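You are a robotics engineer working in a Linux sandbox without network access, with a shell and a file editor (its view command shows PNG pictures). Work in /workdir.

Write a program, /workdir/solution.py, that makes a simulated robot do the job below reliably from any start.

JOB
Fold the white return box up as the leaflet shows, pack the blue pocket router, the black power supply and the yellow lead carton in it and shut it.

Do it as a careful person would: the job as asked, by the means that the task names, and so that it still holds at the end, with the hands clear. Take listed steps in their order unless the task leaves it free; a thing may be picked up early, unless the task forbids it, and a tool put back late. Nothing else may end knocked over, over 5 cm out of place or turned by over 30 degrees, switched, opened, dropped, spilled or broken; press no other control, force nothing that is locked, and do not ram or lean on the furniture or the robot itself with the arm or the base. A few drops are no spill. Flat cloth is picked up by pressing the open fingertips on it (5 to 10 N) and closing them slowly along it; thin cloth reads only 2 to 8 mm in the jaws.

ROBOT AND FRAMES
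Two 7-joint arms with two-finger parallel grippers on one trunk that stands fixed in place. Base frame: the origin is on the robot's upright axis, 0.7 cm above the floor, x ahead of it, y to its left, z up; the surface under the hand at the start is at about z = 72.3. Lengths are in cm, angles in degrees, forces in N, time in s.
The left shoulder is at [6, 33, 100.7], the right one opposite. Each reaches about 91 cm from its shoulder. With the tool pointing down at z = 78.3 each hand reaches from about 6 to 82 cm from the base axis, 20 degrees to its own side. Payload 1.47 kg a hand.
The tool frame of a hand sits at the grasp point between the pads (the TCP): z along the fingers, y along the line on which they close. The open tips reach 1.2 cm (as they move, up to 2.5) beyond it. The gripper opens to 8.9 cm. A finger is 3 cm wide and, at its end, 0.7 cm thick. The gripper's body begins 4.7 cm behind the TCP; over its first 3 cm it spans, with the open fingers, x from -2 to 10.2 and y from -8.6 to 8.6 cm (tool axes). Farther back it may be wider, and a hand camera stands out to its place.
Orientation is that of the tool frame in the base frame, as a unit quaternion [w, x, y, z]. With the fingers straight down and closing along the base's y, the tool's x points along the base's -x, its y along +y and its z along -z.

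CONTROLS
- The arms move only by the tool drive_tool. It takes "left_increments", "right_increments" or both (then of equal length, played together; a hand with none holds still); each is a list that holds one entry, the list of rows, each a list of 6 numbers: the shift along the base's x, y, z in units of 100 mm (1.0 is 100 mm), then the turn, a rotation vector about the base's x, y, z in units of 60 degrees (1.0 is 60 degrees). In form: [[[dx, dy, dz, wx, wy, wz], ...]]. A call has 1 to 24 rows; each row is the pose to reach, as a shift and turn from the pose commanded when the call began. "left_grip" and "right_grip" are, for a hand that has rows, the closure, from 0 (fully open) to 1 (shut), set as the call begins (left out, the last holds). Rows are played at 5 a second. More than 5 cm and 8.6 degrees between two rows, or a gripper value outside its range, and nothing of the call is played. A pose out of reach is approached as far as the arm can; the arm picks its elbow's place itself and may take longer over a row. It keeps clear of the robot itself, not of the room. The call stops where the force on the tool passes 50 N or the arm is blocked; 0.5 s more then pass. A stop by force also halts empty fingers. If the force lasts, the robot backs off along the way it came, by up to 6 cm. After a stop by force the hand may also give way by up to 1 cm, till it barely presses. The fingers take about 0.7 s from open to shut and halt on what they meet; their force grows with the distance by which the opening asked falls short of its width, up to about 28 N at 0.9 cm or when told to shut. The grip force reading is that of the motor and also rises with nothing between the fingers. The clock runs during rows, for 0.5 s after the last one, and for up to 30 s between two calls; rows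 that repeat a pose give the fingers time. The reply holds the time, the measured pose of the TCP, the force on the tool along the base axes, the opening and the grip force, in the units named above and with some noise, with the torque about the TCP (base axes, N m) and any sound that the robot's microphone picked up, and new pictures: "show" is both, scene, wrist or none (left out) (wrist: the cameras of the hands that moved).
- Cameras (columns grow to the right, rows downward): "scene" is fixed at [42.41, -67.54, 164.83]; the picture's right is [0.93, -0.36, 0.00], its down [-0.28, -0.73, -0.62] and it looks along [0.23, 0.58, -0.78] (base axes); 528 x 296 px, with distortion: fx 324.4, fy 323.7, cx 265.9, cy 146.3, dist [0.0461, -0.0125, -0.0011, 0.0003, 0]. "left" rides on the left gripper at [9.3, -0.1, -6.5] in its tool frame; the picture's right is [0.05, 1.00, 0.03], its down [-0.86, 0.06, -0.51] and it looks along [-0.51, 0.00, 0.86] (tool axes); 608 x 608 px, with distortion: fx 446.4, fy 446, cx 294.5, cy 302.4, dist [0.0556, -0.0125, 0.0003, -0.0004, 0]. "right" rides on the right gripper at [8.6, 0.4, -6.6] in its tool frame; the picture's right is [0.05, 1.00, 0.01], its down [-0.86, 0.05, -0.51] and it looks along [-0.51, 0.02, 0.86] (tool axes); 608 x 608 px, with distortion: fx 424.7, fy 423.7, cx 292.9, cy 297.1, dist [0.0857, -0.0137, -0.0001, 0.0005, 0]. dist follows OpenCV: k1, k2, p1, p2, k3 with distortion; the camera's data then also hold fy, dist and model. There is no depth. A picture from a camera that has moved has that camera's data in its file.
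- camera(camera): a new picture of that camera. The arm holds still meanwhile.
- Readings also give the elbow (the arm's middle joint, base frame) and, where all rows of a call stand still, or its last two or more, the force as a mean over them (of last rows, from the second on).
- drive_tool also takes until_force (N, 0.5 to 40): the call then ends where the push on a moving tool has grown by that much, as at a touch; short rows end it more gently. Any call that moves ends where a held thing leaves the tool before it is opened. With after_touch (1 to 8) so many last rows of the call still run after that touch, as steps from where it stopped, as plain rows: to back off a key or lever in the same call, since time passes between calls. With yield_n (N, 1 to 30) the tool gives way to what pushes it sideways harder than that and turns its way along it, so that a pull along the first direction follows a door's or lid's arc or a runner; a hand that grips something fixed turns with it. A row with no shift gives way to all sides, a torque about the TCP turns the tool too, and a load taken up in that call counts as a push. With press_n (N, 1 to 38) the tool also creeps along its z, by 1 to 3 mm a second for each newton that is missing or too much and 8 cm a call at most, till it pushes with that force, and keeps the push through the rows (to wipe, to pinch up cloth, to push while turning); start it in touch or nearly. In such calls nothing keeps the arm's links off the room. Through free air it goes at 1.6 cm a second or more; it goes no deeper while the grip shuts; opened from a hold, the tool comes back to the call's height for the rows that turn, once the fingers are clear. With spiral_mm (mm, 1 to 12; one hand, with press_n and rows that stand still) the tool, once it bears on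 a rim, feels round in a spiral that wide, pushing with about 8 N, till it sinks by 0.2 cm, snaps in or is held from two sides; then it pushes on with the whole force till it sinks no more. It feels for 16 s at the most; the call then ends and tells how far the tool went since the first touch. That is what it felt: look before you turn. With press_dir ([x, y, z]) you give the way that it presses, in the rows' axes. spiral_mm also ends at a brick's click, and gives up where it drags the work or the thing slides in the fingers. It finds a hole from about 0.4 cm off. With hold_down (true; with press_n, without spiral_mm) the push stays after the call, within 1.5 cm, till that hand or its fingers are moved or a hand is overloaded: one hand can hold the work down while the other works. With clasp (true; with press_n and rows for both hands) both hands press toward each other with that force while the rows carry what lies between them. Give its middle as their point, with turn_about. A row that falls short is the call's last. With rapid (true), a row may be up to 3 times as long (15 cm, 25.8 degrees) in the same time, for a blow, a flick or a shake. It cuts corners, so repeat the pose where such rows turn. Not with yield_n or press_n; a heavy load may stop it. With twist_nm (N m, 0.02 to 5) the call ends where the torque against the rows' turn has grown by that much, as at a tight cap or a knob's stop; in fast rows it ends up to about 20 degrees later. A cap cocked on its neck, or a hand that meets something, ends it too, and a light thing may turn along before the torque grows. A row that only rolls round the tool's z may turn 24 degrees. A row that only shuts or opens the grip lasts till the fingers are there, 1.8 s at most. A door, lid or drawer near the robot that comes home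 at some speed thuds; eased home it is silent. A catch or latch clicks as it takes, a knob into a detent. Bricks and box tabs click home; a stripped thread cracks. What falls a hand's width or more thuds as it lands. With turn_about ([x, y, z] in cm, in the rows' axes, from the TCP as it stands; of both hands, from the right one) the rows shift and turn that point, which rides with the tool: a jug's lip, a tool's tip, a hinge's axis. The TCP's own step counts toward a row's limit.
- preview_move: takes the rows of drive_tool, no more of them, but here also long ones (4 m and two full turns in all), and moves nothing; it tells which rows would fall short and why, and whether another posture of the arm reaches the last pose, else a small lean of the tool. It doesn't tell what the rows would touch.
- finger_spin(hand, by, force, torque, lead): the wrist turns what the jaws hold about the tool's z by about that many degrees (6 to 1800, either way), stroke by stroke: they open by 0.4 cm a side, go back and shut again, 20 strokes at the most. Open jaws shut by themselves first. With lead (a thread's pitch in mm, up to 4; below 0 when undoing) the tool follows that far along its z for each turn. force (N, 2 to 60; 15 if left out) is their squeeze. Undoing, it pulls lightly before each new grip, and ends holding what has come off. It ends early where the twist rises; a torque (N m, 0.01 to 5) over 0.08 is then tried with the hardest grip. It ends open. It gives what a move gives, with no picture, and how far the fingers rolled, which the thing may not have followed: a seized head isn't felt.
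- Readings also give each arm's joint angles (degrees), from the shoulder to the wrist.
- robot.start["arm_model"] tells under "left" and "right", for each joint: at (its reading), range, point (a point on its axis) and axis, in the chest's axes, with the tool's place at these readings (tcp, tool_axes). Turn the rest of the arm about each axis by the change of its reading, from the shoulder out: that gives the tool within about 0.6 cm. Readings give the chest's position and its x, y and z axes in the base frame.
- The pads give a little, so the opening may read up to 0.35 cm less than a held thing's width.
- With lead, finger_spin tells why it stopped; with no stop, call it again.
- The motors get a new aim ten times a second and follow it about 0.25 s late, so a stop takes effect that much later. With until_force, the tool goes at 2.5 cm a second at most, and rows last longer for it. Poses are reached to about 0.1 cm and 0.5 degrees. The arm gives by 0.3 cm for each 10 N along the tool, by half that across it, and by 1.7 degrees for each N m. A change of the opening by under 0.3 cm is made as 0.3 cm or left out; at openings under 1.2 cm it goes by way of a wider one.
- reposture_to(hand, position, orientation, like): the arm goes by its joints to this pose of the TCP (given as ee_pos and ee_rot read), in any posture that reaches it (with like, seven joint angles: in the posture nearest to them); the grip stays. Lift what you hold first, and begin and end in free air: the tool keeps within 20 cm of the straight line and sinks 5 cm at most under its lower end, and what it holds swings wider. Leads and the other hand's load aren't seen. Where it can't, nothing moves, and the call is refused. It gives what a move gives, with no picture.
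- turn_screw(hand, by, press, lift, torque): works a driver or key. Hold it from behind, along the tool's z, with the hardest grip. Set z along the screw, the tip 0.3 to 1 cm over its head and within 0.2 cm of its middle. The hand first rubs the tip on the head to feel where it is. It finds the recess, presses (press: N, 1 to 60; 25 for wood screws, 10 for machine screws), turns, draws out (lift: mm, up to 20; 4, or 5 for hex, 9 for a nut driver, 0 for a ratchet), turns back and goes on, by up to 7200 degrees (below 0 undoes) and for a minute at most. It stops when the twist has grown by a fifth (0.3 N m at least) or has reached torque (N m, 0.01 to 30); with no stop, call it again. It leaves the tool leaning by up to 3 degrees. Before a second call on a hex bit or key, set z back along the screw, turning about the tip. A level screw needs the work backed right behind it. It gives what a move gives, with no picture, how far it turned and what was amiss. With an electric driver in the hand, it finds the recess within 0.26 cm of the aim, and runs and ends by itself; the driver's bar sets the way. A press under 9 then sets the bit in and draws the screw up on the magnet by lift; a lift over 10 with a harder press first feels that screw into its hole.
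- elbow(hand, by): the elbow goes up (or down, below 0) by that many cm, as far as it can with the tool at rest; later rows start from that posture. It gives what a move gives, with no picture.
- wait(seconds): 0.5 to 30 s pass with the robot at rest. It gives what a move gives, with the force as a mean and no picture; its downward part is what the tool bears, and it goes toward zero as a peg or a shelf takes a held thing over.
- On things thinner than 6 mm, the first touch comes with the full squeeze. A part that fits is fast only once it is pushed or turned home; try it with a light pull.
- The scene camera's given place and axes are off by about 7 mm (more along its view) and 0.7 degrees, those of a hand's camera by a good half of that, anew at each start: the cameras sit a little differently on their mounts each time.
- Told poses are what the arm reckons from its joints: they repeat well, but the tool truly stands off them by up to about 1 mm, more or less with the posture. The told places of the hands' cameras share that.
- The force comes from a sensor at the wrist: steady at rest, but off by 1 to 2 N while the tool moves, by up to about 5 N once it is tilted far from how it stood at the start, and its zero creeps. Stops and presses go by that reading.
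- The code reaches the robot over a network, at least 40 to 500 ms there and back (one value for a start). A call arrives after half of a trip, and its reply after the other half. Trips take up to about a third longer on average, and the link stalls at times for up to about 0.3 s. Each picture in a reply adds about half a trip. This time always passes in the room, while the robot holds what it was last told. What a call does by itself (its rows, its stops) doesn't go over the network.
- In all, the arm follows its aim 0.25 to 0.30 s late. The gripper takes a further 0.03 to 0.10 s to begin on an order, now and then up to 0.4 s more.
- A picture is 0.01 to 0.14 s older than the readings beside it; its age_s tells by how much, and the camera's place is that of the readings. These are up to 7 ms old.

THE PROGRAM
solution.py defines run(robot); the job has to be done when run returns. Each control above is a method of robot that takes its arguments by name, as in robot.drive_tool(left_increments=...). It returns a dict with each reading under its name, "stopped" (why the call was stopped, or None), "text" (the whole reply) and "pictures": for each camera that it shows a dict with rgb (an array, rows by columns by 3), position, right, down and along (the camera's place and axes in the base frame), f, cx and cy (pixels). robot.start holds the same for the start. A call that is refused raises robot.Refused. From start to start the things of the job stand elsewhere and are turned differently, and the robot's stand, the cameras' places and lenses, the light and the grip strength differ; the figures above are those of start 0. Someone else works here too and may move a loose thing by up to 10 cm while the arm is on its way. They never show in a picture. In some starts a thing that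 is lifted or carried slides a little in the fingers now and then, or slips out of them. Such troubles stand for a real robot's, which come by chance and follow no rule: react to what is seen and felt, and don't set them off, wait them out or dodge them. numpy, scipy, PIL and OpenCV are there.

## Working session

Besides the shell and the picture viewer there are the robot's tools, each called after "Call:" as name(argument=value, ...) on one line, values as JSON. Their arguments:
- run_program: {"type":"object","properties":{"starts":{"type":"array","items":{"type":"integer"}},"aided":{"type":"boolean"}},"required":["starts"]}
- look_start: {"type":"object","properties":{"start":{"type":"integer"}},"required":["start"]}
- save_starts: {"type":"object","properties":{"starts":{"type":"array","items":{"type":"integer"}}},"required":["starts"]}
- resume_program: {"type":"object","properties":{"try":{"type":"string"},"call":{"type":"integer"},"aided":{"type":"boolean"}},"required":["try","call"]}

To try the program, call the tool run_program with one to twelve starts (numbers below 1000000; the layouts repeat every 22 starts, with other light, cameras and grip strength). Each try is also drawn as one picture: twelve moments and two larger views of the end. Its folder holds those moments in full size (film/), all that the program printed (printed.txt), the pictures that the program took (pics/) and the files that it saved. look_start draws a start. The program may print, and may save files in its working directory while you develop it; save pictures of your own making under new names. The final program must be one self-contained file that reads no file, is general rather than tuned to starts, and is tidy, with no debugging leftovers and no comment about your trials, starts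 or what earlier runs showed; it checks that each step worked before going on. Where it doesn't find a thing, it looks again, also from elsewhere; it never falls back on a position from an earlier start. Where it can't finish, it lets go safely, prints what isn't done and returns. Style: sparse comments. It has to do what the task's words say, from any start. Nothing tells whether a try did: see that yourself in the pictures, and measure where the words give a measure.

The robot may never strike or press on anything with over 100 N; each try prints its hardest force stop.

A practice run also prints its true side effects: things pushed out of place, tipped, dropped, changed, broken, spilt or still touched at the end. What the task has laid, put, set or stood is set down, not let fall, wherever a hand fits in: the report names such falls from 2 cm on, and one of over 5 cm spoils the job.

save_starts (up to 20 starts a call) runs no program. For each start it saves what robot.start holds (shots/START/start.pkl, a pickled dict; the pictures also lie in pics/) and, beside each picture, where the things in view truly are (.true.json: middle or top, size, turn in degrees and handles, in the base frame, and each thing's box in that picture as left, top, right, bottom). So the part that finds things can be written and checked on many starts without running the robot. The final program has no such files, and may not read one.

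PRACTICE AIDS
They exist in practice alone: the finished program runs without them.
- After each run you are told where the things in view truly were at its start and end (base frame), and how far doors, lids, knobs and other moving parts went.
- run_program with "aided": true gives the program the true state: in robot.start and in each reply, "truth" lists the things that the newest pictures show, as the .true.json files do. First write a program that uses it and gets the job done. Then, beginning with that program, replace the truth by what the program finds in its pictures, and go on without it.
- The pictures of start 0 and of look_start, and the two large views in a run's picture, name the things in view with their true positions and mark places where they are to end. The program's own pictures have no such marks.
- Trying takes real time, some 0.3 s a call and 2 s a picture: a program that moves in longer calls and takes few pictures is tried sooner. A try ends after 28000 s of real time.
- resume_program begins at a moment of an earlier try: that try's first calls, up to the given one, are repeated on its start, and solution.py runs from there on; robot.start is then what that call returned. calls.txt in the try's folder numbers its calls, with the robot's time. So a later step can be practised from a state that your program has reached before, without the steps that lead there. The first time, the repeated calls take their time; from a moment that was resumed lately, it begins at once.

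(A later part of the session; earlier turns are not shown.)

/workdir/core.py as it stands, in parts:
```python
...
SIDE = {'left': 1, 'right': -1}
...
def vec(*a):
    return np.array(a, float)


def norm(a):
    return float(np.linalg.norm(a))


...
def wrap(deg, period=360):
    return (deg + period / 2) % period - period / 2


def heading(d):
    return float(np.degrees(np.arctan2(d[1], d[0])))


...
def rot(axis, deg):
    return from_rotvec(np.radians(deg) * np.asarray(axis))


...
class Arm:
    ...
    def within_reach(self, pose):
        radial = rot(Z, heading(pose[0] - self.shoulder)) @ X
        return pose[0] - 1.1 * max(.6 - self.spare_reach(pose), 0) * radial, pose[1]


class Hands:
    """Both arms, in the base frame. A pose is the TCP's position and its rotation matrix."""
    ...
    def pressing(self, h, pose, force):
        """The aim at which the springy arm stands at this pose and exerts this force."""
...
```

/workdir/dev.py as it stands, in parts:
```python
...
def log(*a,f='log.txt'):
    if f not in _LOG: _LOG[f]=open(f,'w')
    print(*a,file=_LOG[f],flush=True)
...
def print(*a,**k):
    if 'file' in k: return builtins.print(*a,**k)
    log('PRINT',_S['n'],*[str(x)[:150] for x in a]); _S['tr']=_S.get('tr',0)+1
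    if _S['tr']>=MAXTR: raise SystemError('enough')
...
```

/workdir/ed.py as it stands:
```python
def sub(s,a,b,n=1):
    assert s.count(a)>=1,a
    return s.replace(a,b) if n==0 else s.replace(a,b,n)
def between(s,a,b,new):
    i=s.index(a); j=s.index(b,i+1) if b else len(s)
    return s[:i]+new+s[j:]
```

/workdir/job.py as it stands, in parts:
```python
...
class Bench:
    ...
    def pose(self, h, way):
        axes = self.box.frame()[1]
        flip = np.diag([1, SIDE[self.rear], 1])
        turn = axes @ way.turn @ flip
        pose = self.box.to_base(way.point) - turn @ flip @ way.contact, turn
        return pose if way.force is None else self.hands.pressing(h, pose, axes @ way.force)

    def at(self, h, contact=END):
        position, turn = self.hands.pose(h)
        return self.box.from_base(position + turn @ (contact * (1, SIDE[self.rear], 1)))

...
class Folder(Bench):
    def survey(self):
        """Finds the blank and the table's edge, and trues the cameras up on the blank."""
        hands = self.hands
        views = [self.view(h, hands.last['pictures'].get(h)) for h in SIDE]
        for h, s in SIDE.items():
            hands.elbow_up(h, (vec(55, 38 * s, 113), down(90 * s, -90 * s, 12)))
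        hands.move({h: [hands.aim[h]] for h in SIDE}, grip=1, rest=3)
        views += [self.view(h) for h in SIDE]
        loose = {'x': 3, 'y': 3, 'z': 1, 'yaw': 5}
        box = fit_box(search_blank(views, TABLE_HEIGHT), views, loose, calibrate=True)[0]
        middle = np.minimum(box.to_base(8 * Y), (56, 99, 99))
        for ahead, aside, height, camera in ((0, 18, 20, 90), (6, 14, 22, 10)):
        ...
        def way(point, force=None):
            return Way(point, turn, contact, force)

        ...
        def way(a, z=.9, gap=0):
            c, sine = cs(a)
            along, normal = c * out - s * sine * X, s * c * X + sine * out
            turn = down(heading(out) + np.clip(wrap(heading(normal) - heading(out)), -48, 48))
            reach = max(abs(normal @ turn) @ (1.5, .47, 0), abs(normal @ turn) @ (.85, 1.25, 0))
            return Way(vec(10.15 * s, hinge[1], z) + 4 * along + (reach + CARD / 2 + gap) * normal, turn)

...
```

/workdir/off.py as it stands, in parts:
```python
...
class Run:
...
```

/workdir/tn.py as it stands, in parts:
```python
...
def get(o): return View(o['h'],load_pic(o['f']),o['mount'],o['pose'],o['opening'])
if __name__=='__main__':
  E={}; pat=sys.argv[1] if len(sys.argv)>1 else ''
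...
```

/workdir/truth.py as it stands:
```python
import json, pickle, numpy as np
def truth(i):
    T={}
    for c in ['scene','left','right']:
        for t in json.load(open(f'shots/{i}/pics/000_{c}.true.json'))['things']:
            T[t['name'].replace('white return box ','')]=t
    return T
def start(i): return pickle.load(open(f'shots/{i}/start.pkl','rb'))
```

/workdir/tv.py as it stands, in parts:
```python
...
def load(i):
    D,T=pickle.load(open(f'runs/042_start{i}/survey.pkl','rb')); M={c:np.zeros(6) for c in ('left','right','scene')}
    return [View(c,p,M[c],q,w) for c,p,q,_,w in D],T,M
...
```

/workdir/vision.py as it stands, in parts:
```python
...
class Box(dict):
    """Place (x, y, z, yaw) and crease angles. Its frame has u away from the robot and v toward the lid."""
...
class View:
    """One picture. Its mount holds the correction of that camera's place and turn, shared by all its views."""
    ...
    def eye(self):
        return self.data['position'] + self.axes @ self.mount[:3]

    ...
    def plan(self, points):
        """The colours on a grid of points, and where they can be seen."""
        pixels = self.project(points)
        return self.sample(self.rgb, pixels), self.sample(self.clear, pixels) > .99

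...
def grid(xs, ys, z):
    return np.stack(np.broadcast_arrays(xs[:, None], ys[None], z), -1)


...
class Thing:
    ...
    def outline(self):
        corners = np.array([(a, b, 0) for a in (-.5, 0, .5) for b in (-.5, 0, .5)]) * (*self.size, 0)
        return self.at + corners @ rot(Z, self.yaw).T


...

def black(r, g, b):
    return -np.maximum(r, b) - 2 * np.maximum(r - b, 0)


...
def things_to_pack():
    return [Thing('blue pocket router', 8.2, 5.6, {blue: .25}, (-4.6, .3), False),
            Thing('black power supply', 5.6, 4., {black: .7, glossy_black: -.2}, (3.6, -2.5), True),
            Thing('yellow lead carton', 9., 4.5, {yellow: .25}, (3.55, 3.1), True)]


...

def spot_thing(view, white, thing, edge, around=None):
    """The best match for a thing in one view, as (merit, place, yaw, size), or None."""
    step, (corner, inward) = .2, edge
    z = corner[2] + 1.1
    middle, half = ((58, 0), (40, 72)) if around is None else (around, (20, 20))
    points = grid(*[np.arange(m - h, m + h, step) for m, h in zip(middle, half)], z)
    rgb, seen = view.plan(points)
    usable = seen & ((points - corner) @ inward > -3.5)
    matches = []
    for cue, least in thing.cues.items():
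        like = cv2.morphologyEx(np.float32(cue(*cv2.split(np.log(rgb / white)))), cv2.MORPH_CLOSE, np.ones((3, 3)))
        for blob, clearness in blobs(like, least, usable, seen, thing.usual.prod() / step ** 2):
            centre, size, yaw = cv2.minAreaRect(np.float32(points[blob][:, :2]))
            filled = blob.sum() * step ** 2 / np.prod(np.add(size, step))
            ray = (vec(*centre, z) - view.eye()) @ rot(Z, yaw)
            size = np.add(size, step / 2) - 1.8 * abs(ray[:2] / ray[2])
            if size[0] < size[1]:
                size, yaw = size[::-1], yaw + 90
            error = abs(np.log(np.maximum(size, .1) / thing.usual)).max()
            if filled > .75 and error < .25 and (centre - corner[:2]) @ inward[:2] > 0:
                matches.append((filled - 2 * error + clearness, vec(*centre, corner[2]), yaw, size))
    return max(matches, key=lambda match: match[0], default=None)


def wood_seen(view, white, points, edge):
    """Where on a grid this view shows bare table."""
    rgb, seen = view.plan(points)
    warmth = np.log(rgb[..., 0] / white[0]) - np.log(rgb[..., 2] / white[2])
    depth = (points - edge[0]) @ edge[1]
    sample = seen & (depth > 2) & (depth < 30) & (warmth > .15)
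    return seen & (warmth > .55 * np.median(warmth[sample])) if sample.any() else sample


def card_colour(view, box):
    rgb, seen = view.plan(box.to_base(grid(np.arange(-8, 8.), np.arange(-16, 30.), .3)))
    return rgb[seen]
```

Call:
run_program(starts=[125,122,131,114], aided=true)

```text
start 125: the program ran to its end; ended at 360 s after 177 calls; force stops 0; side effects: return box is still touched; picture: runs/063_start125/film.png
truly, at the start (base frame, cm): white return box middle [63.3, -22.5, 73.5], turned -15.0 degrees; blue pocket router middle [65.3, 33.9, 74.4], turned 131.0 degrees; white return box inside top [63.3, -22.3, 73.6], turned -15.0 degrees; black power supply middle [50.6, -45.4, 74.5], turned 107.0 degrees; yellow lead carton middle [65.2, -47.7, 74.5], turned -151.0 degrees; white return box left front ear middle [48.5, -29.7, 73.5], turned to -0.0 degrees (shut 90.0, open 0.0); white return box inner wall middle [59.3, -37.8, 73.5], turned to 0.0 degrees (shut 90.0, open 0.0); white return box wall top middle [59.9, -35.2, 73.5], turned to -0.0 degrees (shut 90.0, open 0.0); white return box left lid wing middle [57.4, 0.6, 73.5], turned to 0.0 degrees (shut 90.0, open 0.0); white return box front wall middle [60.6, -32.6, 73.5], turned to -0.0 degrees (shut 90.0, open 0.0); white return box left back ear middle [53.8, -9.2, 73.5], turned to 0.0 degrees (shut 90.0, open 0.0); white return box left side middle [51.2, -19.3, 73.5], turned to 0.0 degrees (shut 90.0, open 0.0); white return box right front ear middle [72.7, -36.0, 73.5], turned to -0.0 degrees (shut 90.0, open 0.0); white return box lid middle [68.4, -2.6, 73.5], turned to 0.0 degrees (shut 90.0, open 0.0)
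truly, at the end (base frame, cm): white return box middle [55.5, -9.5, 73.5], turned -7.0 degrees; blue pocket router middle [65.8, 37.1, 74.4], turned 131.0 degrees; white return box inside top [55.6, -9.3, 73.6], turned -7.0 degrees; white return box front wall middle [54.2, -19.9, 73.5], turned to 0.0 degrees (shut 90.0, open 0.0); white return box right front ear middle [62.0, -18.6, 76.1], turned to 81.9 degrees (shut 90.0, open 0.0); white return box left front ear middle [47.1, -16.6, 76.1], turned to 82.9 degrees (shut 90.0, open 0.0); white return box wall top middle [53.9, -22.6, 73.5], turned to -0.0 degrees (shut 90.0, open 0.0); white return box right back ear middle [67.7, -0.5, 75.8], turned to -13.0 degrees (shut 90.0, open 0.0); white return box right side middle [65.8, -10.7, 75.9], turned to 84.0 degrees (shut 90.0, open 0.0); white return box left side middle [45.2, -8.2, 75.9], turned to 84.4 degrees (shut 90.0, open 0.0); white return box inner wall middle [53.6, -25.2, 73.5], turned to 0.0 degrees (shut 90.0, open 0.0); white return box right lid wing middle [69.5, 9.8, 73.5], turned to 0.0 degrees (shut 90.0, open 0.0); white return box back wall middle [56.8, 1.0, 73.5], turned to 0.0 degrees (shut 90.0, open 0.0); white return box left back ear middle [45.7, 2.2, 75.8], turned to -17.2 degrees (shut 90.0, open 0.0); white return box lid middle [58.1, 10.9, 73.5], turned to -0.0 degrees (shut 90.0, open 0.0); white return box lid flap middle [59.3, 20.4, 73.5], turned to 0.0 degrees (shut 90.0, open 0.0)
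truly, parts that move: white return box left front ear turns from 90 (shut) to 0 (open) degrees: -0 at the start, -34.3 to 159.2 on the way, 82.9 at the end; white return box inner wall turns from 90 (shut) to 0 (open) degrees: 0 at the start, 0 to 0.1 on the way, 0 at the end; white return box wall top turns from 90 (shut) to 0 (open) degrees: -0 at the start, -0.1 to -0 on the way, -0 at the end; white return box left lid wing turns from 90 (shut) to 0 (open) degrees: 0 at the start, 0 to 0 on the way, 0 at the end; white return box front wall turns from 90 (shut) to 0 (open) degrees: -0 at the start, -0 to -0 on the way, 0 at the end; white return box left back ear turns from 90 (shut) to 0 (open) degrees: 0 at the start, -34.2 to 0 on the way, -17.2 at the end; white return box left side turns from 90 (shut) to 0 (open) degrees: 0 at the start, 0 to 148 on the way, 84.4 at the end; white return box right front ear turns from 90 (shut) to 0 (open) degrees: -0 at the start, -27.9 to 157.7 on the way, 81.9 at the end

start 122: the program ran to its end; ended at 1071 s after 533 calls; force stops 0; side effects: none; picture: runs/063_start122/film.png
truly, at the start (base frame, cm): white return box middle [60.4, -5.1, 73.9], turned -8.0 degrees; blue pocket router middle [51.3, -39.8, 74.8], turned 160.0 degrees; white return box inside top [60.4, -4.9, 74.0], turned -8.0 degrees; black power supply middle [70.8, -46.0, 74.9], turned 177.0 degrees; yellow lead carton middle [81.6, 25.4, 74.9], turned 20.0 degrees; white return box left back ear middle [49.5, 7.0, 73.9], turned to 0.0 degrees (shut 90.0, open 0.0); white return box left side middle [48.0, -3.3, 73.9], turned to 0.0 degrees (shut 90.0, open 0.0); white return box left front ear middle [46.5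, -14.0, 73.9], turned to -0.0 degrees (shut 90.0, open 0.0); white return box left lid wing middle [51.9, 17.2, 73.9], turned to 0.0 degrees (shut 90.0, open 0.0); white return box inner wall middle [58.2, -20.8, 73.9], turned to 0.0 degrees (shut 90.0, open 0.0); white return box wall top middle [58.6, -18.2, 73.9], turned to -0.0 degrees (shut 90.0, open 0.0); white return box front wall middle [59.0, -15.5, 73.9], turned to -0.0 degrees (shut 90.0, open 0.0); white return box back wall middle [61.8, 5.4, 73.9], turned to -0.0 degrees (shut 90.0, open 0.0); white return box lid middle [63.2, 15.3, 73.9], turned to 0.0 degrees (shut 90.0, open 0.0); white return box right front ear middle [71.3, -17.4, 73.9], turned to -0.0 degrees (shut 90.0, open 0.0); white return box lid flap middle [64.5, 24.7, 73.9], turned to 0.0 degrees (shut 90.0, open 0.0)
truly, at the end (base frame, cm): white return box wall top middle [57.0, -17.2, 78.7], turned to 82.5 degrees (shut 90.0, open 0.0); white return box front wall middle [56.9, -17.5, 76.3], turned to 89.4 degrees (shut 90.0, open 0.0); white return box inner wall middle [57.0, -16.8, 76.4], turned to 96.6 degrees (shut 90.0, open 0.0); white return box lid flap middle [57.0, -16.4, 76.0], turned to 86.4 degrees (shut 90.0, open 0.0); white return box lid middle [57.7, -8.8, 78.3], turned to 93.6 degrees (shut 90.0, open 0.0); white return box right lid wing middle [67.2, -9.8, 76.5], turned to 93.8 degrees (shut 90.0, open 0.0); white return box left lid wing middle [48.1, -8.2, 76.5], turned to 93.2 degrees (shut 90.0, open 0.0); white return box right side middle [67.8, -10.2, 76.3], turned to 89.5 degrees (shut 90.0, open 0.0); white return box left side middle [47.5, -8.5, 76.3], turned to 89.5 degrees (shut 90.0, open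 0.0); white return box back wall middle [58.3, -1.2, 76.3], turned to 88.8 degrees (shut 90.0, open 0.0)
truly, parts that move: white return box left back ear turns from 90 (shut) to 0 (open) degrees: 0 at the start, -40 to 158.8 on the way, 89.5 at the end; white return box left side turns from 90 (shut) to 0 (open) degrees: 0 at the start, 0 to 149.3 on the way, 89.5 at the end; white return box left front ear turns from 90 (shut) to 0 (open) degrees: -0 at the start, -40.1 to 157.8 on the way, 89.6 at the end; white return box left lid wing turns from 90 (shut) to 0 (open) degrees: 0 at the start, 0 to 169.8 on the way, 93.2 at the end; white return box inner wall turns from 90 (shut) to 0 (open) degrees: 0 at the start, 0 to 108.5 on the way, 96.6 at the end; white return box wall top turns from 90 (shut) to 0 (open) degrees: -0 at the start, -0.1 to 98.1 on the way, 82.5 at the end; white return box front wall turns from 90 (shut) to 0 (open) degrees: -0 at the start, -0 to 90.6 on the way, 89.4 at the end; white return box back wall turns from 90 (shut) to 0 (open) degrees: -0 at the start, -0 to 90.5 on the way, 88.8 at the end

start 131: the program ran to its end; ended at 106 s after 65 calls; force stops 0; side effects: none; picture: runs/063_start131/film.png
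truly, at the start (base frame, cm): white return box middle [65.7, -5.4, 73.9], turned 148.0 degrees; blue pocket router middle [56.4, 20.9, 74.9], turned -37.0 degrees; white return box inside top [65.6, -5.5, 74.0], turned 148.0 degrees; black power supply middle [58.5, -46.9, 74.8], turned 116.0 degrees; yellow lead carton middle [74.2, -29.5, 74.9], turned 160.0 degrees; white return box right side middle [55.1, 1.3, 73.9], turned to 0.0 degrees (shut 90.0, open 0.0); white return box right front ear middle [60.8, 10.4, 73.9], turned to -0.0 degrees (shut 90.0, open 0.0); white return box right back ear middle [49.5, -7.6, 73.9], turned to 0.0 degrees (shut 90.0, open 0.0); white return box lid flap middle [49.7, -30.9, 73.9], turned to 0.0 degrees (shut 90.0, open 0.0); white return box right lid wing middle [44.9, -16.9, 73.9], turned to 0.0 degrees (shut 90.0, open 0.0); white return box lid middle [54.8, -22.8, 73.9], turned to 0.0 degrees (shut 90.0, open 0.0); white return box front wall middle [71.3, 3.6, 73.9], turned to -0.0 degrees (shut 90.0, open 0.0); white return box left lid wing middle [64.4, -29.1, 73.9], turned to 0.0 degrees (shut 90.0, open 0.0); white return box wall top middle [72.7, 5.8, 73.9], turned to -0.0 degrees (shut 90.0, open 0.0); white return box back wall middle [60.1, -14.3, 73.9], turned to -0.0 degrees (shut 90.0, open 0.0); white return box inner wall middle [74.1, 8.1, 73.9], turned to 0.0 degrees (shut 90.0, open 0.0)
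truly, at the end (base frame, cm): white return box middle [65.6, -5.3, 73.9], turned 148.0 degrees; blue pocket router middle [56.4, 20.9, 74.9], turned -37.0 degrees; white return box inside top [65.5, -5.5, 74.0], turned 148.0 degrees; black power supply middle [58.5, -46.9, 74.8], turned 116.0 degrees; yellow lead carton middle [74.2, -29.5, 74.9], turned 160.0 degrees; white return box front wall middle [71.2, 3.6, 73.9], turned to 0.0 degrees (shut 90.0, open 0.0); white return box wall top middle [72.6, 5.9, 73.9], turned to -0.0 degrees (shut 90.0, open 0.0); white return box inner wall middle [74.0, 8.1, 73.9], turned to -0.0 degrees (shut 90.0, open 0.0); white return box lid flap middle [49.7, -30.8, 73.9], turned to 0.0 degrees (shut 90.0, open 0.0); white return box lid middle [54.7, -22.7, 73.9], turned to -0.0 degrees (shut 90.0, open 0.0); white return box right front ear middle [60.7, 10.4, 73.9], turned to 0.0 degrees (shut 90.0, open 0.0); white return box left front ear middle [81.9, -2.9, 73.9], turned to 0.0 degrees (shut 90.0, open 0.0); white return box right lid wing middle [44.8, -16.9, 73.9], turned to 0.0 degrees (shut 90.0, open 0.0); white return box left lid wing middle [64.3, -29.1, 73.9], turned to 0.0 degrees (shut 90.0, open 0.0); white return box right side middle [55.0, 1.3, 73.9], turned to 0.0 degrees (shut 90.0, open 0.0); white return box left side middle [76.2, -12.0, 73.9], turned to 0.0 degrees (shut 90.0, open 0.0)
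truly, parts that move: white return box right side turns from 90 (shut) to 0 (open) degrees: 0 at the start, 0 to 0 on the way, 0 at the end; white return box right front ear turns from 90 (shut) to 0 (open) degrees: -0 at the start, -0 to -0 on the way, 0 at the end; white return box right back ear turns from 90 (shut) to 0 (open) degrees: 0 at the start, 0 to 0 on the way, 0 at the end; white return box lid flap turns from 90 (shut) to 0 (open) degrees: 0 at the start, 0 to 0 on the way, 0 at the end; white return box right lid wing turns from 90 (shut) to 0 (open) degrees: 0 at the start, 0 to 0 on the way, 0 at the end; white return box lid turns from 90 (shut) to 0 (open) degrees: 0 at the start, 0 to 0 on the way, -0 at the end; white return box front wall turns from 90 (shut) to 0 (open) degrees: -0 at the start, -0 to -0 on the way, 0 at the end; white return box left lid wing turns from 90 (shut) to 0 (open) degrees: 0 at the start, 0 to 0 on the way, 0 at the end

start 114: the program ran to its end; ended at 187 s after 136 calls; force stops 0; side effects: none; picture: runs/063_start114/film.png
truly, at the start (base frame, cm): white return box middle [64.5, -1.5, 74.1], turned 9.0 degrees; blue pocket router middle [62.8, 47.0, 75.1], turned 37.0 degrees; white return box inside top [64.5, -1.3, 74.3], turned 9.0 degrees; black power supply middle [61.4, -43.0, 75.2], turned 133.0 degrees; yellow lead carton middle [55.4, -27.2, 75.1], turned -90.0 degrees; white return box left front ear middle [53.8, -14.0, 74.1], turned to -0.0 degrees (shut 90.0, open 0.0); white return box left side middle [52.2, -3.4, 74.1], turned to 0.0 degrees (shut 90.0, open 0.0); white return box inner wall middle [67.0, -17.1, 74.1], turned to 0.0 degrees (shut 90.0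, open 0.0); white return box wall top middle [66.6, -14.5, 74.1], turned to -0.0 degrees (shut 90.0, open 0.0); white return box front wall middle [66.1, -11.9, 74.1], turned to -0.0 degrees (shut 90.0, open 0.0); white return box left lid wing middle [49.9, 17.4, 74.1], turned to 0.0 degrees (shut 90.0, open 0.0); white return box left back ear middle [50.6, 7.0, 74.1], turned to 0.0 degrees (shut 90.0, open 0.0); white return box lid middle [61.4, 18.8, 74.1], turned to 0.0 degrees (shut 90.0, open 0.0); white return box back wall middle [62.9, 8.9, 74.1], turned to -0.0 degrees (shut 90.0, open 0.0); white return box lid flap middle [59.9, 28.3, 74.1], turned to 0.0 degrees (shut 90.0, open 0.0); white return box right front ear middle [78.5, -10.2, 74.1], turned to -0.0 degrees (shut 90.0, open 0.0)
truly, at the end (base frame, cm): white return box middle [64.4, -1.5, 74.2], turned 9.0 degrees; blue pocket router middle [62.8, 47.0, 75.1], turned 37.0 degrees; white return box inside top [64.4, -1.3, 74.3], turned 9.0 degrees; black power supply middle [61.4, -43.0, 75.2], turned 133.0 degrees; yellow lead carton middle [55.4, -27.2, 75.1], turned -90.0 degrees; white return box left lid wing middle [49.9, 17.3, 74.2], turned to 0.0 degrees (shut 90.0, open 0.0); white return box left front ear middle [53.7, -14.0, 74.2], turned to 0.0 degrees (shut 90.0, open 0.0); white return box lid flap middle [59.9, 28.2, 74.1], turned to 0.0 degrees (shut 90.0, open 0.0); white return box lid middle [61.3, 18.8, 74.1], turned to 0.0 degrees (shut 90.0, open 0.0); white return box left back ear middle [50.5, 6.9, 74.2], turned to 0.0 degrees (shut 90.0, open 0.0); white return box left side middle [52.1, -3.4, 74.2], turned to 0.0 degrees (shut 90.0, open 0.0); white return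 box inner wall middle [66.8, -17.2, 74.2], turned to -0.0 degrees (shut 90.0, open 0.0); white return box wall top middle [66.4, -14.6, 74.2], turned to -0.0 degrees (shut 90.0, open 0.0); white return box back wall middle [62.8, 8.9, 74.2], turned to -0.0 degrees (shut 90.0, open 0.0); white return box front wall middle [66.0, -11.9, 74.2], turned to 0.0 degrees (shut 90.0, open 0.0); white return box right lid wing middle [72.6, 20.8, 74.2], turned to 0.0 degrees (shut 90.0, open 0.0)
truly, parts that move: white return box left front ear turns from 90 (shut) to 0 (open) degrees: -0 at the start, -0 to -0 on the way, 0 at the end; white return box left side turns from 90 (shut) to 0 (open) degrees: 0 at the start, 0 to 0 on the way, 0 at the end; white return box inner wall turns from 90 (shut) to 0 (open) degrees: 0 at the start, 0 to 0 on the way, -0 at the end; white return box wall top turns from 90 (shut) to 0 (open) degrees: -0 at the start, -0 to -0 on the way, -0 at the end; white return box front wall turns from 90 (shut) to 0 (open) degrees: -0 at the start, -0 to -0 on the way, 0 at the end; white return box left lid wing turns from 90 (shut) to 0 (open) degrees: 0 at the start, 0 to 0 on the way, 0 at the end; white return box left back ear turns from 90 (shut) to 0 (open) degrees: 0 at the start, 0 to 0 on the way, 0 at the end; white return box lid turns from 90 (shut) to 0 (open) degrees: 0 at the start, 0 to 0 on the way, 0 at the end
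```

```bash
cd /workdir; ./M 063_start125 | cut -c1-330; ./M 063_start131 | cut -c1-250; ./M 063_start114 | cut -c1-250 | head -30; ./M 063_start122 | cut -c1-1800
```

```text
## 063_start125 | 21 survey (63.3,-22.4,75.4) 
 edge [50.8 0. 73.34] -6.6
 | 59 lay_out (57.1,-10.1,82.3) ; 68 (56.0,-9.0,83.3) | 97 fold_sides side+ 87 ; 117 side- 88 | 132 fold_ear fear+ 81 ; 140 fear- 81 
 ! 154 fold_ear:957 F[ 0. -3.7 0.9][-0.1 1.4 26. ] B[13.24 11.95 9.49][-0.4 0.3 -0.8] {left hand out of reach, approached as far as the arm can: row 7 (row 7: the arm is stretched; short by 0.9 cm and 3.0 degree
 PRINT 154 Trouble: a pose was out of reach
 PRINT 163 Trouble: the holding hand met something on its way down
 ! 177 fold_ear:957 F[ 0.09 -3.75 0.88][-0.4 0.7 25.8] B[13.29 11.92 9.55][-0.9 0.1 -0.8] {left hand out of reach, approached as far as the arm can: row 7 (row 7: the arm is stretched; short by 0.8 cm and 2.0 de
 PRINT 177 Trouble: a pose was out of reach
 ABORT

## 063_start131 
 ! 19 look:762 F[-1.24 -9.86 15.91][-0. -0.2 0.2] g1.00 w0.0 19.5 B[-0.01 27. 16.95][ 0.2 -0.1 0.1] g1.00 w0.0 22.4 {left hand out of reach, approached as far as the arm can: row 5 (row 5: the arm is stretched; 
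 PRINT 19 Trouble: a pose was out of reach
 ! 42 look:762 F[ -1.1 -10.34 16.07][ 0. -0.5 0.2] g1.00 w0.0 18.6 B[ 0.01 27. 16.98][-0.1 -0. 0.2] g1.00 w0.0 22.0 {left hand out of reach, approached as far as the arm can: row 5 (row 5: the arm is stretched; 
 PRINT 42 Trouble: a pose was out of reach
 ! 65 look:762 F[ -0.99 -10.37 16.1 ][-0. -0.2 0.3] g1.00 w0.0 19.0 B[-0.03 26.95 16.95][-0.1 0.2 0. ] g1.00 w0.0 21.9 {left hand out of reach, approached as far as the arm can: row 5 (row 5: the arm is stretche
 PRINT 65 Trouble: a pose was out of reach
 ABORT

## 063_start114 | 21 survey (64.4,-1.4,98.8) 
 edge [41. 0. 74.] -3.4
 29 yello False true [55.4, -27.2, 75.1]
 32 yello False true [55.4, -27.2, 75.1]
 35 yello False true [55.4, -27.2, 75.1]
 38 yello False true [55.4, -27.2, 75.1]
 41 yello False true [55.4, -27.2, 75.1]
 44 yello False true [55.4, -27.2, 75.1]
 PRINT 44 Trouble: the yellow lead carton was not found
 edge [41.2 0. 73.99] -3.7
 75 yello False true [55.4, -27.2, 75.1]
 78 yello False true [55.4, -27.2, 75.1]
 81 yello False true [55.4, -27.2, 75.1]
 84 yello False true [55.4, -27.2, 75.1]
 87 yello False true [55.4, -27.2, 75.1]
 90 yello False true [55.4, -27.2, 75.1]
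 PRINT 90 Trouble: the yellow lead carton was not found
 edge [41.2 0. 73.99] -3.4
 121 yello False true [55.4, -27.2, 75.1]
 124 yello False true [55.4, -27.2, 75.1]
 127 yello False true [55.4, -27.2, 75.1]
 130 yello False true [55.4, -27.2, 75.1]
 133 yello False true [55.4, -27.2, 75.1]
 136 yello False true [55.4, -27.2, 75.1]
 PRINT 136 Trouble: the yellow lead carton was not found
 ABORT

## 063_start122 | 21 survey (60.3,-5.0,81.9) 
 edge [46.2 0. 73.74] -4.3
 | 41 lay_out (55.8,-8.7,84.8) ; 50 (55.2,-8.9,85.5) | 104 fold_sides side+ 87 ; 124 side- 89 | 139 fold_ear fear+ 84 ; 147 fear- 81 ; 168 bear+ 82 ; 176 bear- 85 | 202 fold_front top 14/9 {213 lifted front 44 top 17 inner 8} {216 raised front 89 top 65 inner 12} {218 pressed front 84 top 94 inner 5} {240 tucked top 78 inner 101} CLICKCLICK ; 249 front 90 top 90 | 256 hold q.52 {260 tipped front 90 top 81 inner 98 back 56} | 268 loosen_back q.63 top 90/81 inner 90/98 back 21 {281 upright back 89 lid 9} | 290 raise_back q.57 back 35 | 298 hold base 32 | 314 fold_wings wing+ 93 ; 339 wing- 93 | 369 fold_flap flap 74/66 | 376 lid_pinned q.65 | 382 rock_forward q.54 base 0 back 34 flap 66 
 ! 394 carry:1384 F[ -2.34 -20.66 3.81][ 0.3 -0.6 0.1] g-1.00 w4.91 0.1 {stopped: stopped in row 10 (right hand): the held thing left the tool; the commanded pose is now the measured}
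 PRINT 394 Trouble: stopped in row 10 (right hand): the held thing left the tool; the commanded pose is now the measured one
 | 399 carry_out q.57 
 ! 410 carry:1384 F[ -3. -14.3 7.15][-0.1 -0.1 -0.2] g-1.00 w4.88 0.0 {stopped: stopped in row 10 (right hand): the held thing left the tool; the commanded pose is now the measured}
 PRINT 410 Trouble: stopped in row 10 (right hand): the held thing left the tool; the commanded pose is now the measured one
 ; 415 q.52 | 440 pack q.58 
 444 black True [ 70.8 -44.7] 90 [5.16 4.3 ] err[-0. 1.3] 3
 ; 462 q.54 ; 487 q.55 | 524 shut_lid q.57 back 90 lid 91 flap 67/86 | 531 slide_onto_table (57.6,-9.3,85.3) q.62
```

```bash
cd /workdir && ./C 063_start125 161 164 330; python3 - <<'EOF'
exec(open('/workdir/off.py').read())
R=Run('063_start114')
ims=[cv2.resize(cv2.imread(R.pic[n]),(400,400)) for n in (5,26,29,35)]
cv2.imwrite('/workdir/v/a.png',np.hstack(ims))
EOF
```

```text
161 carry_out t330 q0.87 (55.5,-9.5,82.8) err[.01 .02 -.01]0.06
162 hold:730 F[-.78 -3.78 8.06][-.3 -.4 -.3] 
163 hold:731 F[-.8 -3.85 .93][-.2 -.2 .3] {stopped: stopped in row 16 (right hand): the force on the tool changed by as much as was asked; the commanded}
164 let_go:1487 B[.26 13.6 23.98][-.5 -. -1.] 
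```

View /workdir/v/a.png

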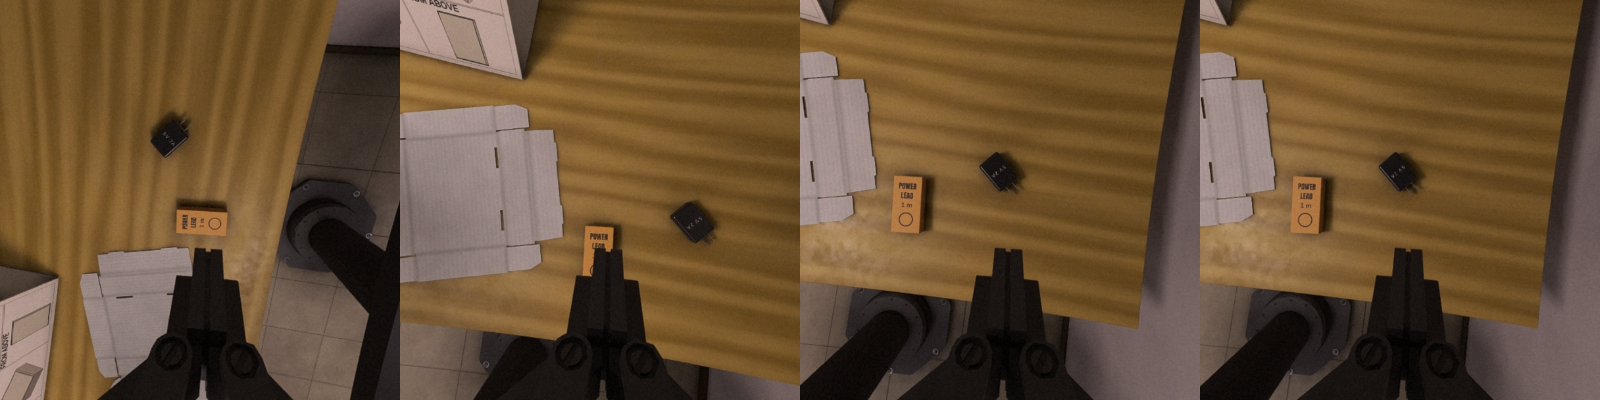

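Call:
save_starts(starts=[200,201,202,203,204,205,206,207,208,209,210,211,212,213,214,215,216,217,218,219])

```text
shots/200: start.pkl, pics/000_scene.true.json, pics/000_right.true.json, pics/000_left.true.json
shots/201: start.pkl, pics/000_scene.true.json, pics/000_right.true.json, pics/000_left.true.json
shots/202: start.pkl, pics/000_scene.true.json, pics/000_right.true.json, pics/000_left.true.json
shots/203: start.pkl, pics/000_scene.true.json, pics/000_right.true.json, pics/000_left.true.json
shots/204: start.pkl, pics/000_scene.true.json, pics/000_right.true.json, pics/000_left.true.json
shots/205: start.pkl, pics/000_scene.true.json, pics/000_right.true.json, pics/000_left.true.json
shots/206: start.pkl, pics/000_scene.true.json, pics/000_right.true.json, pics/000_left.true.json
shots/207: start.pkl, pics/000_scene.true.json, pics/000_right.true.json, pics/000_left.true.json
shots/208: start.pkl, pics/000_scene.true.json, pics/000_right.true.json, pics/000_left.true.json
shots/209: start.pkl, pics/000_scene.true.json, pics/000_right.true.json, pics/000_left.true.json
shots/210: start.pkl, pics/000_scene.true.json, pics/000_right.true.json, pics/000_left.true.json
shots/211: start.pkl, pics/000_scene.true.json, pics/000_right.true.json, pics/000_left.true.json
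shots/212: start.pkl, pics/000_scene.true.json, pics/000_right.true.json, pics/000_left.true.json
shots/213: start.pkl, pics/000_scene.true.json, pics/000_right.true.json, pics/000_left.true.json
shots/214: start.pkl, pics/000_scene.true.json, pics/000_right.true.json, pics/000_left.true.json
shots/215: start.pkl, pics/000_scene.true.json, pics/000_right.true.json, pics/000_left.true.json
shots/216: start.pkl, pics/000_scene.true.json, pics/000_right.true.json, pics/000_left.true.json
shots/217: start.pkl, pics/000_scene.true.json, pics/000_right.true.json, pics/000_left.true.json
shots/218: start.pkl, pics/000_scene.true.json, pics/000_right.true.json, pics/000_left.true.json
shots/219: start.pkl, pics/000_scene.true.json, pics/000_right.true.json, pics/000_left.true.json
```

Call:
save_starts(starts=[220,221,222,223,224,225,226,227,228,229,230,231,232,233,234,235,236,237,238,239])

```text
shots/220: start.pkl, pics/000_scene.true.json, pics/000_right.true.json, pics/000_left.true.json
shots/221: start.pkl, pics/000_scene.true.json, pics/000_right.true.json, pics/000_left.true.json
shots/222: start.pkl, pics/000_scene.true.json, pics/000_right.true.json, pics/000_left.true.json
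shots/223: start.pkl, pics/000_scene.true.json, pics/000_right.true.json, pics/000_left.true.json
shots/224: start.pkl, pics/000_scene.true.json, pics/000_right.true.json, pics/000_left.true.json
shots/225: start.pkl, pics/000_scene.true.json, pics/000_right.true.json, pics/000_left.true.json
shots/226: start.pkl, pics/000_scene.true.json, pics/000_right.true.json, pics/000_left.true.json
shots/227: start.pkl, pics/000_scene.true.json, pics/000_right.true.json, pics/000_left.true.json
shots/228: start.pkl, pics/000_scene.true.json, pics/000_right.true.json, pics/000_left.true.json
shots/229: start.pkl, pics/000_scene.true.json, pics/000_right.true.json, pics/000_left.true.json
shots/230: start.pkl, pics/000_scene.true.json, pics/000_right.true.json, pics/000_left.true.json
shots/231: start.pkl, pics/000_scene.true.json, pics/000_right.true.json, pics/000_left.true.json
shots/232: start.pkl, pics/000_scene.true.json, pics/000_right.true.json, pics/000_left.true.json
shots/233: start.pkl, pics/000_scene.true.json, pics/000_right.true.json, pics/000_left.true.json
shots/234: start.pkl, pics/000_scene.true.json, pics/000_right.true.json, pics/000_left.true.json
shots/235: start.pkl, pics/000_scene.true.json, pics/000_right.true.json, pics/000_left.true.json
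shots/236: start.pkl, pics/000_scene.true.json, pics/000_right.true.json, pics/000_left.true.json
shots/237: start.pkl, pics/000_scene.true.json, pics/000_right.true.json, pics/000_left.true.json
shots/238: start.pkl, pics/000_scene.true.json, pics/000_right.true.json, pics/000_left.true.json
shots/239: start.pkl, pics/000_scene.true.json, pics/000_right.true.json, pics/000_left.true.json
```

Call:
save_starts(starts=[240,241,242,243,244,245,246,247,248,249,250,251,252,253,254,255,256,257,258,259])

```text
shots/240: start.pkl, pics/000_scene.true.json, pics/000_right.true.json, pics/000_left.true.json
shots/241: start.pkl, pics/000_scene.true.json, pics/000_right.true.json, pics/000_left.true.json
shots/242: start.pkl, pics/000_scene.true.json, pics/000_right.true.json, pics/000_left.true.json
shots/243: start.pkl, pics/000_scene.true.json, pics/000_right.true.json, pics/000_left.true.json
shots/244: start.pkl, pics/000_scene.true.json, pics/000_right.true.json, pics/000_left.true.json
shots/245: start.pkl, pics/000_scene.true.json, pics/000_right.true.json, pics/000_left.true.json
shots/246: start.pkl, pics/000_scene.true.json, pics/000_right.true.json, pics/000_left.true.json
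shots/247: start.pkl, pics/000_scene.true.json, pics/000_right.true.json, pics/000_left.true.json
shots/248: start.pkl, pics/000_scene.true.json, pics/000_right.true.json, pics/000_left.true.json
shots/249: start.pkl, pics/000_scene.true.json, pics/000_right.true.json, pics/000_left.true.json
shots/250: start.pkl, pics/000_scene.true.json, pics/000_right.true.json, pics/000_left.true.json
shots/251: start.pkl, pics/000_scene.true.json, pics/000_right.true.json, pics/000_left.true.json
shots/252: start.pkl, pics/000_scene.true.json, pics/000_right.true.json, pics/000_left.true.json
shots/253: start.pkl, pics/000_scene.true.json, pics/000_right.true.json, pics/000_left.true.json
shots/254: start.pkl, pics/000_scene.true.json, pics/000_right.true.json, pics/000_left.true.json
shots/255: start.pkl, pics/000_scene.true.json, pics/000_right.true.json, pics/000_left.true.json
shots/256: start.pkl, pics/000_scene.true.json, pics/000_right.true.json, pics/000_left.true.json
shots/257: start.pkl, pics/000_scene.true.json, pics/000_right.true.json, pics/000_left.true.json
shots/258: start.pkl, pics/000_scene.true.json, pics/000_right.true.json, pics/000_left.true.json
shots/259: start.pkl, pics/000_scene.true.json, pics/000_right.true.json, pics/000_left.true.json
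```

```bash
cd /workdir
cat > tq.py <<'EOF'
"thing detector on the hand pictures of the saved starts"
exec(open('/workdir/off.py').read())
from truth import *
import os
def cases():
    for i in sorted(int(x) for x in os.listdir('shots') if x.isdigit()):
        T=truth(i); S=start(i); b=T.get('inside')
        if not b: continue
        c=b.get('centre') or b.get('top'); l=next((T[k]['centre'] for k in ('lid','back wall','lid flap') if k in T),None)
        if l is None: l=2*np.array(c)-T['front wall']['centre']
        box=Box(x=c[0],y=c[1],z=c[2]-.3,yaw=heading(np.subtract(l,c)))
        class R: start=S
        H=Hands(R); edge=(vec(min(box['x']-18,42),0,box['z']),X)
        for h in SIDE:
            v=View(h,S['pictures'][h],np.zeros(6),H.pose(h),8.9); w=card_colour(v,box)
            if len(w)<20: continue
            for t in things_to_pack():
                if t.name not in T: continue
                o=T[t.name]; t.at=np.array(o['centre']); t.yaw=o['yaw']+90*(o['size'][1]>o['size'][0])
                yield i,v,np.median(w,0),t,edge,v.plan(t.at+(t.outline()-t.at)[None]*1.4)[1].all()
if __name__=='__main__':
    ims=[]; ST={}; N={}
    for i,v,w,t,edge,vis in cases():
        if len(sys.argv)>1 and not t.name.startswith(sys.argv[1]): continue
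        r=spot_thing(v,w,t,edge); e=r and (norm((r[1]-t.at)[:2]),abs(wrap(r[2]-t.yaw,180))); k=t.name[:5]
        bad=(vis and not r) or (r and (e[0]>2 or e[1]>10))
        if vis:
            N.setdefault(k,[]).append(r[0] if r and not bad else 0)
            g=grid(np.linspace(-.4,.4,9)*t.size[0],np.linspace(-.4,.4,9)*t.size[1],1)@rot(Z,t.yaw).T+t.at
            a=np.radians(np.arange(0,360,10)); ring=t.at+np.c_[7*np.cos(a),7*np.sin(a),-1+0*a]
            ST.setdefault(k,[]).append(np.r_[np.log(np.median(v.plan(g)[0].reshape(-1,3),0)/w),np.log(np.median(v.plan(ring[None])[0][0],0)/w),i])
        if bad:
            print(i,v.name,k,vis,e and np.round(e,1),r and (round(r[0],2),r[3]))
            c=r[1] if r and not vis else t.at
            ims.append(np.uint8(np.clip(v.plan(grid(np.arange(-10,10,.1),np.arange(-10,10,.1),0)+c)[0],0,255))[...,::-1])
    for k,m in N.items(): m=np.array(m); print(k,(m>0).sum(),'/',len(m),'merit',np.percentile(m[m>0],(0,10,50)))
    pickle.dump(ST,open('v/colours.pkl','wb'))
    if ims: ims=ims[:16]; ims+=[ims[0]*0]*(-len(ims)%8); cv2.imwrite('v/a.png',np.vstack([np.hstack(ims[i:i+8]) for i in range(0,len(ims),8)]))
EOF
time python3 tq.py; python3 - <<'EOF'
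import pickle,numpy as np
np.set_printoptions(precision=2,suppress=True,linewidth=200)
for k,a in pickle.load(open('/workdir/v/colours.pkl','rb')).items():
    a=np.array(a); f=lambda c:np.c_[c[:,0],c[:,0]-c[:,1],c[:,1]-c[:,2]]
    print(k,'r, r-g, g-b | table | diff'); print(np.percentile(np.c_[f(a[:,:3]),f(a[:,3:6]),f(a[:,:3]-a[:,3:6])],(0,5,50,95,100),0))
EOF
```

```text
27 right yello True None None
229 right yello True None None
241 right black True None None
245 right yello True None None
black 43 / 44 merit [1.35 1.44 1.56]
yello 51 / 54 merit [0.99 1.33 1.58]
blue  45 / 45 merit [1.48 1.5  1.59]
black r, r-g, g-b | table | diff
[[-1.91 -0.01 -0.09 -0.6   0.09  0.02 -1.52 -0.34 -1.09]
 [-1.7   0.   -0.07 -0.53  0.1   0.12 -1.44 -0.32 -0.76]
 [-1.5   0.04  0.01 -0.29  0.22  0.32 -1.2  -0.17 -0.31]
 [-1.11  0.07  0.07 -0.08  0.35  0.79 -0.93 -0.06 -0.08]
 [-0.84  0.09  0.14  0.07  0.38  1.09 -0.63 -0.05 -0.06]]
yello r, r-g, g-b | table | diff
[[-0.28  0.1   0.75 -0.64  0.08  0.02  0.05 -0.2   0.03]
 [-0.12  0.15  0.78 -0.48  0.1   0.08  0.15 -0.15  0.4 ]
 [ 0.    0.23  1.22 -0.32  0.25  0.25  0.34 -0.    0.88]
 [ 0.29  0.32  2.11 -0.08  0.38  0.76  0.47  0.16  1.87]
 [ 0.35  0.34  2.61 -0.    0.43  0.95  0.57  0.19  2.19]]
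blue  r, r-g, g-b | table | diff
[[-1.66 -1.14 -0.6  -0.59  0.11  0.04 -1.44 -1.43 -1.45]
 [-1.59 -0.91 -0.59 -0.55  0.14  0.07 -1.28 -1.24 -1.34]
 [-1.35 -0.77 -0.47 -0.29  0.25  0.27 -1.06 -1.03 -0.75]
 [-1.14 -0.59 -0.33 -0.13  0.35  0.87 -0.8  -0.76 -0.46]
 [-0.92 -0.47 -0.29 -0.05  0.42  0.94 -0.68 -0.62 -0.4 ]]
real	0m41.948s
user	0m40.880s
sys	0m6.814s
```

View /workdir/v/a.png

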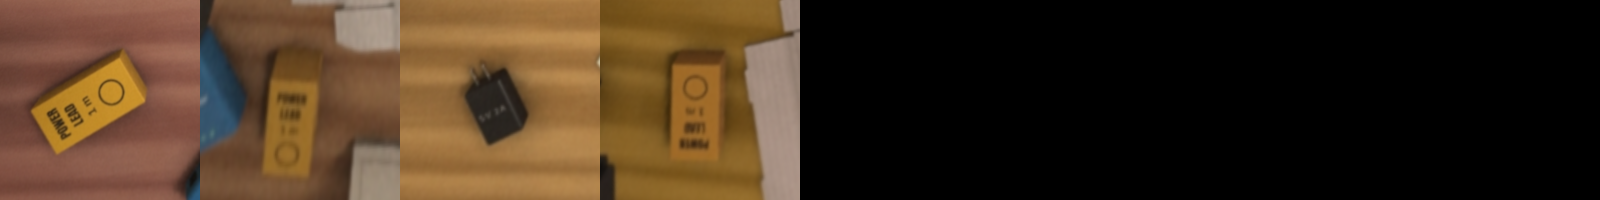

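```bash
cd /workdir && cat > v/dbg.py <<'EOF'
src=open('/workdir/tq.py').read().split("if __name__")[0]; import sys; sys.path.insert(0,'/workdir'); exec(src)
s=open('/workdir/vision.py').read(); s=s[s.index('def spot_thing'):s.index('def wood_seen')].replace("            if filled > .75","            DBG.append((cue.__name__,np.round(centre,1),np.round(size,1),round(filled,2),round(error,2),round(clearness,2)))\n            if filled > .75"); exec(s)
SZ={}
for i,v,w,t,edge,vis in cases():
    SZ.setdefault(t.name,[]).append(sorted(truth(i)[t.name]['size'][:2])+[truth(i)[t.name]['size'][2]])
    if (i,v.name,t.name[:5]) in ((27,'right','yello'),(229,'right','yello'),(241,'right','black')):
        DBG=[]; spot_thing(v,w,t,edge); print(i,t.at,truth(i)[t.name]['size'],edge[0],v.eye(),[d for d in DBG if norm(d[1]-t.at[:2])<4][1::4])
for k,a in SZ.items(): print(k,np.min(a,0),np.max(a,0))
EOF
python3 v/dbg.py | sed 's/np.float[0-9]*//g; s/array//g'
```

```text
27 [ 66.1 -34.6  73.8] [4.8, 9.6, 2.1] [42.   0.  72.8] [ 47.85 -27.19 103.06] []
229 [ 74.2 -36.3  74.3] [4.4, 8.8, 2.1] [36.3  0.  73.2] [ 21.23 -25.53 104.98] []
241 [ 58.5 -46.9  74.8] [4.0, 7.2, 2.1] [42.   0.  73.7] [ 32.26 -33.13 112.2 ] []
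blue pocket router [5.2 7.6 2. ] [6.  8.9 2.4]
black power supply [3.7 6.7 2.1] [4.3 7.8 2.5]
yellow lead carton [4.2 8.3 2. ] [4.9 9.7 2.4]
```

```bash
cd /workdir && python3 - <<'EOF'
exec(open('/workdir/ed.py').read())
s=open('/workdir/vision.py').read()
s=sub(s,"def black(r","""def orange(r, g, b):
    return 4 * r - 2.5 * g - 3 * np.maximum(.55 - g + b, 0)


def black(r""")
s=sub(s,"{yellow: .25}","{yellow: .25, orange: .3}")
open('/workdir/vision.py','w').write(s)
s=open('/workdir/job.py').read()
s=sub(s,"""        return pose if way.force is None else self.hands.pressing(h, pose, axes @ way.force)
""","""        if way.force is not None:
            return self.hands.pressing(h, pose, axes @ way.force)
        return self.hands.arm[h].within_reach(pose) if way.point[2] > 6.5 else pose
""")
open('/workdir/job.py','w').write(s)
EOF
python3 tq.py yel; python3 tn.py "06[23].* yello"; python3 tn.py "05[48].* yello"; grep -n "hold:73[01]" runs/063_start125/calls.log | cut -c1-100 | tail -8; sed -n '162,164p' runs/063_start125/calls.txt | cut -c1-200
```

```text
229 right yello True None None
yello 53 / 54 merit [0.94 1.48 1.6 ]
97:118 hold:730 B[-0.03  4.15  9.57][-0.1 -0.1 -0.2] 
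98:119 hold:731 B[-0.06  4.14  1.87][0.  0.1 0. ] 
122:147 hold:730 F[ 0.04 -3.65  9.64][-0.9 -0.3  0.4] 
123:148 hold:731 F[-0.04 -3.59  1.85][-0.9 -0.2  0.4] 
135:162 hold:730 F[-0.78 -3.78  8.06][-0.3 -0.4 -0.3] 
136:163 hold:731 F[-0.8  -3.85  0.93][-0.2 -0.2  0.3] {'stopped': 'stopped in row 16 (right hand): t
142:170 hold:730 F[ 0.09 -3.69  9.67][-0.1 -0.3  0. ] 
143:171 hold:731 F[ 0.05 -3.68  1.87][-0.3 -0.2 -0.2] 
162 333.6 s drive_tool
163 337.6 s drive_tool
164 339.3 s drive_toolTraceback (most recent call last):
  File "/workdir/tn.py", line 6, in <module>
    R=Run(f.split('/')[-2])
  File "<string>", line 14, in __init__
FileNotFoundError: [Errno 2] No such file or directory: '/workdir/runs/062_start0/looks.pkl'
Traceback (most recent call last):
  File "/workdir/tn.py", line 6, in <module>
    R=Run(f.split('/')[-2])
  File "<string>", line 14, in __init__
FileNotFoundError: [Errno 2] No such file or directory: '/workdir/runs/062_start0/looks.pkl'
```

```bash
cd /workdir && ./C 063_start125 154 160 400; sed -i 's/^    R=Run(f.split(.\/.)\[-2\])$/    if not os.path.exists(f.replace("notices","looks")): continue\n    R=Run(f.split("\/")[-2])/' tn.py; python3 tn.py "0(5[48]|6[23]).* yello"
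```

```text
154 fold_ear:957 F[. -3.7 .9][-.1 1.4 26.] B[13.24 11.95 9.49][-.4 .3 -.8] {left hand out of reach, approached as far as the arm can: row 7 (row 7: the arm is stretched; short by .9 cm and 3.0 degrees)}
155 let_go:1487 B[11.22 12.58 16.47][-.5 -. -.7] 
156 rise:721 B[10.29 12.91 20.02][-.7 . -.9] 
157 let_go:1487 F[-.8 -6.94 5.6][-.1 .3 -.3] 
158 rise:721 F[-.81 -6.94 18.38][-.2 . -.4] 
159 look:762 F[-.73 -12.29 15.41][.5 . -.5] g1.00 w0.0 22.2 B[-.01 12.98 16.95][-.7 .3 -.5] g1.00 w0.0 23.1 
236 058_start17 470 yello True None None
('yello', False) 19 / 19 [0.26 0.  ] [0.42 2.  ]
('yello', True) 51 / 52 [0.36 0.51] [0.67 2.  ]
```

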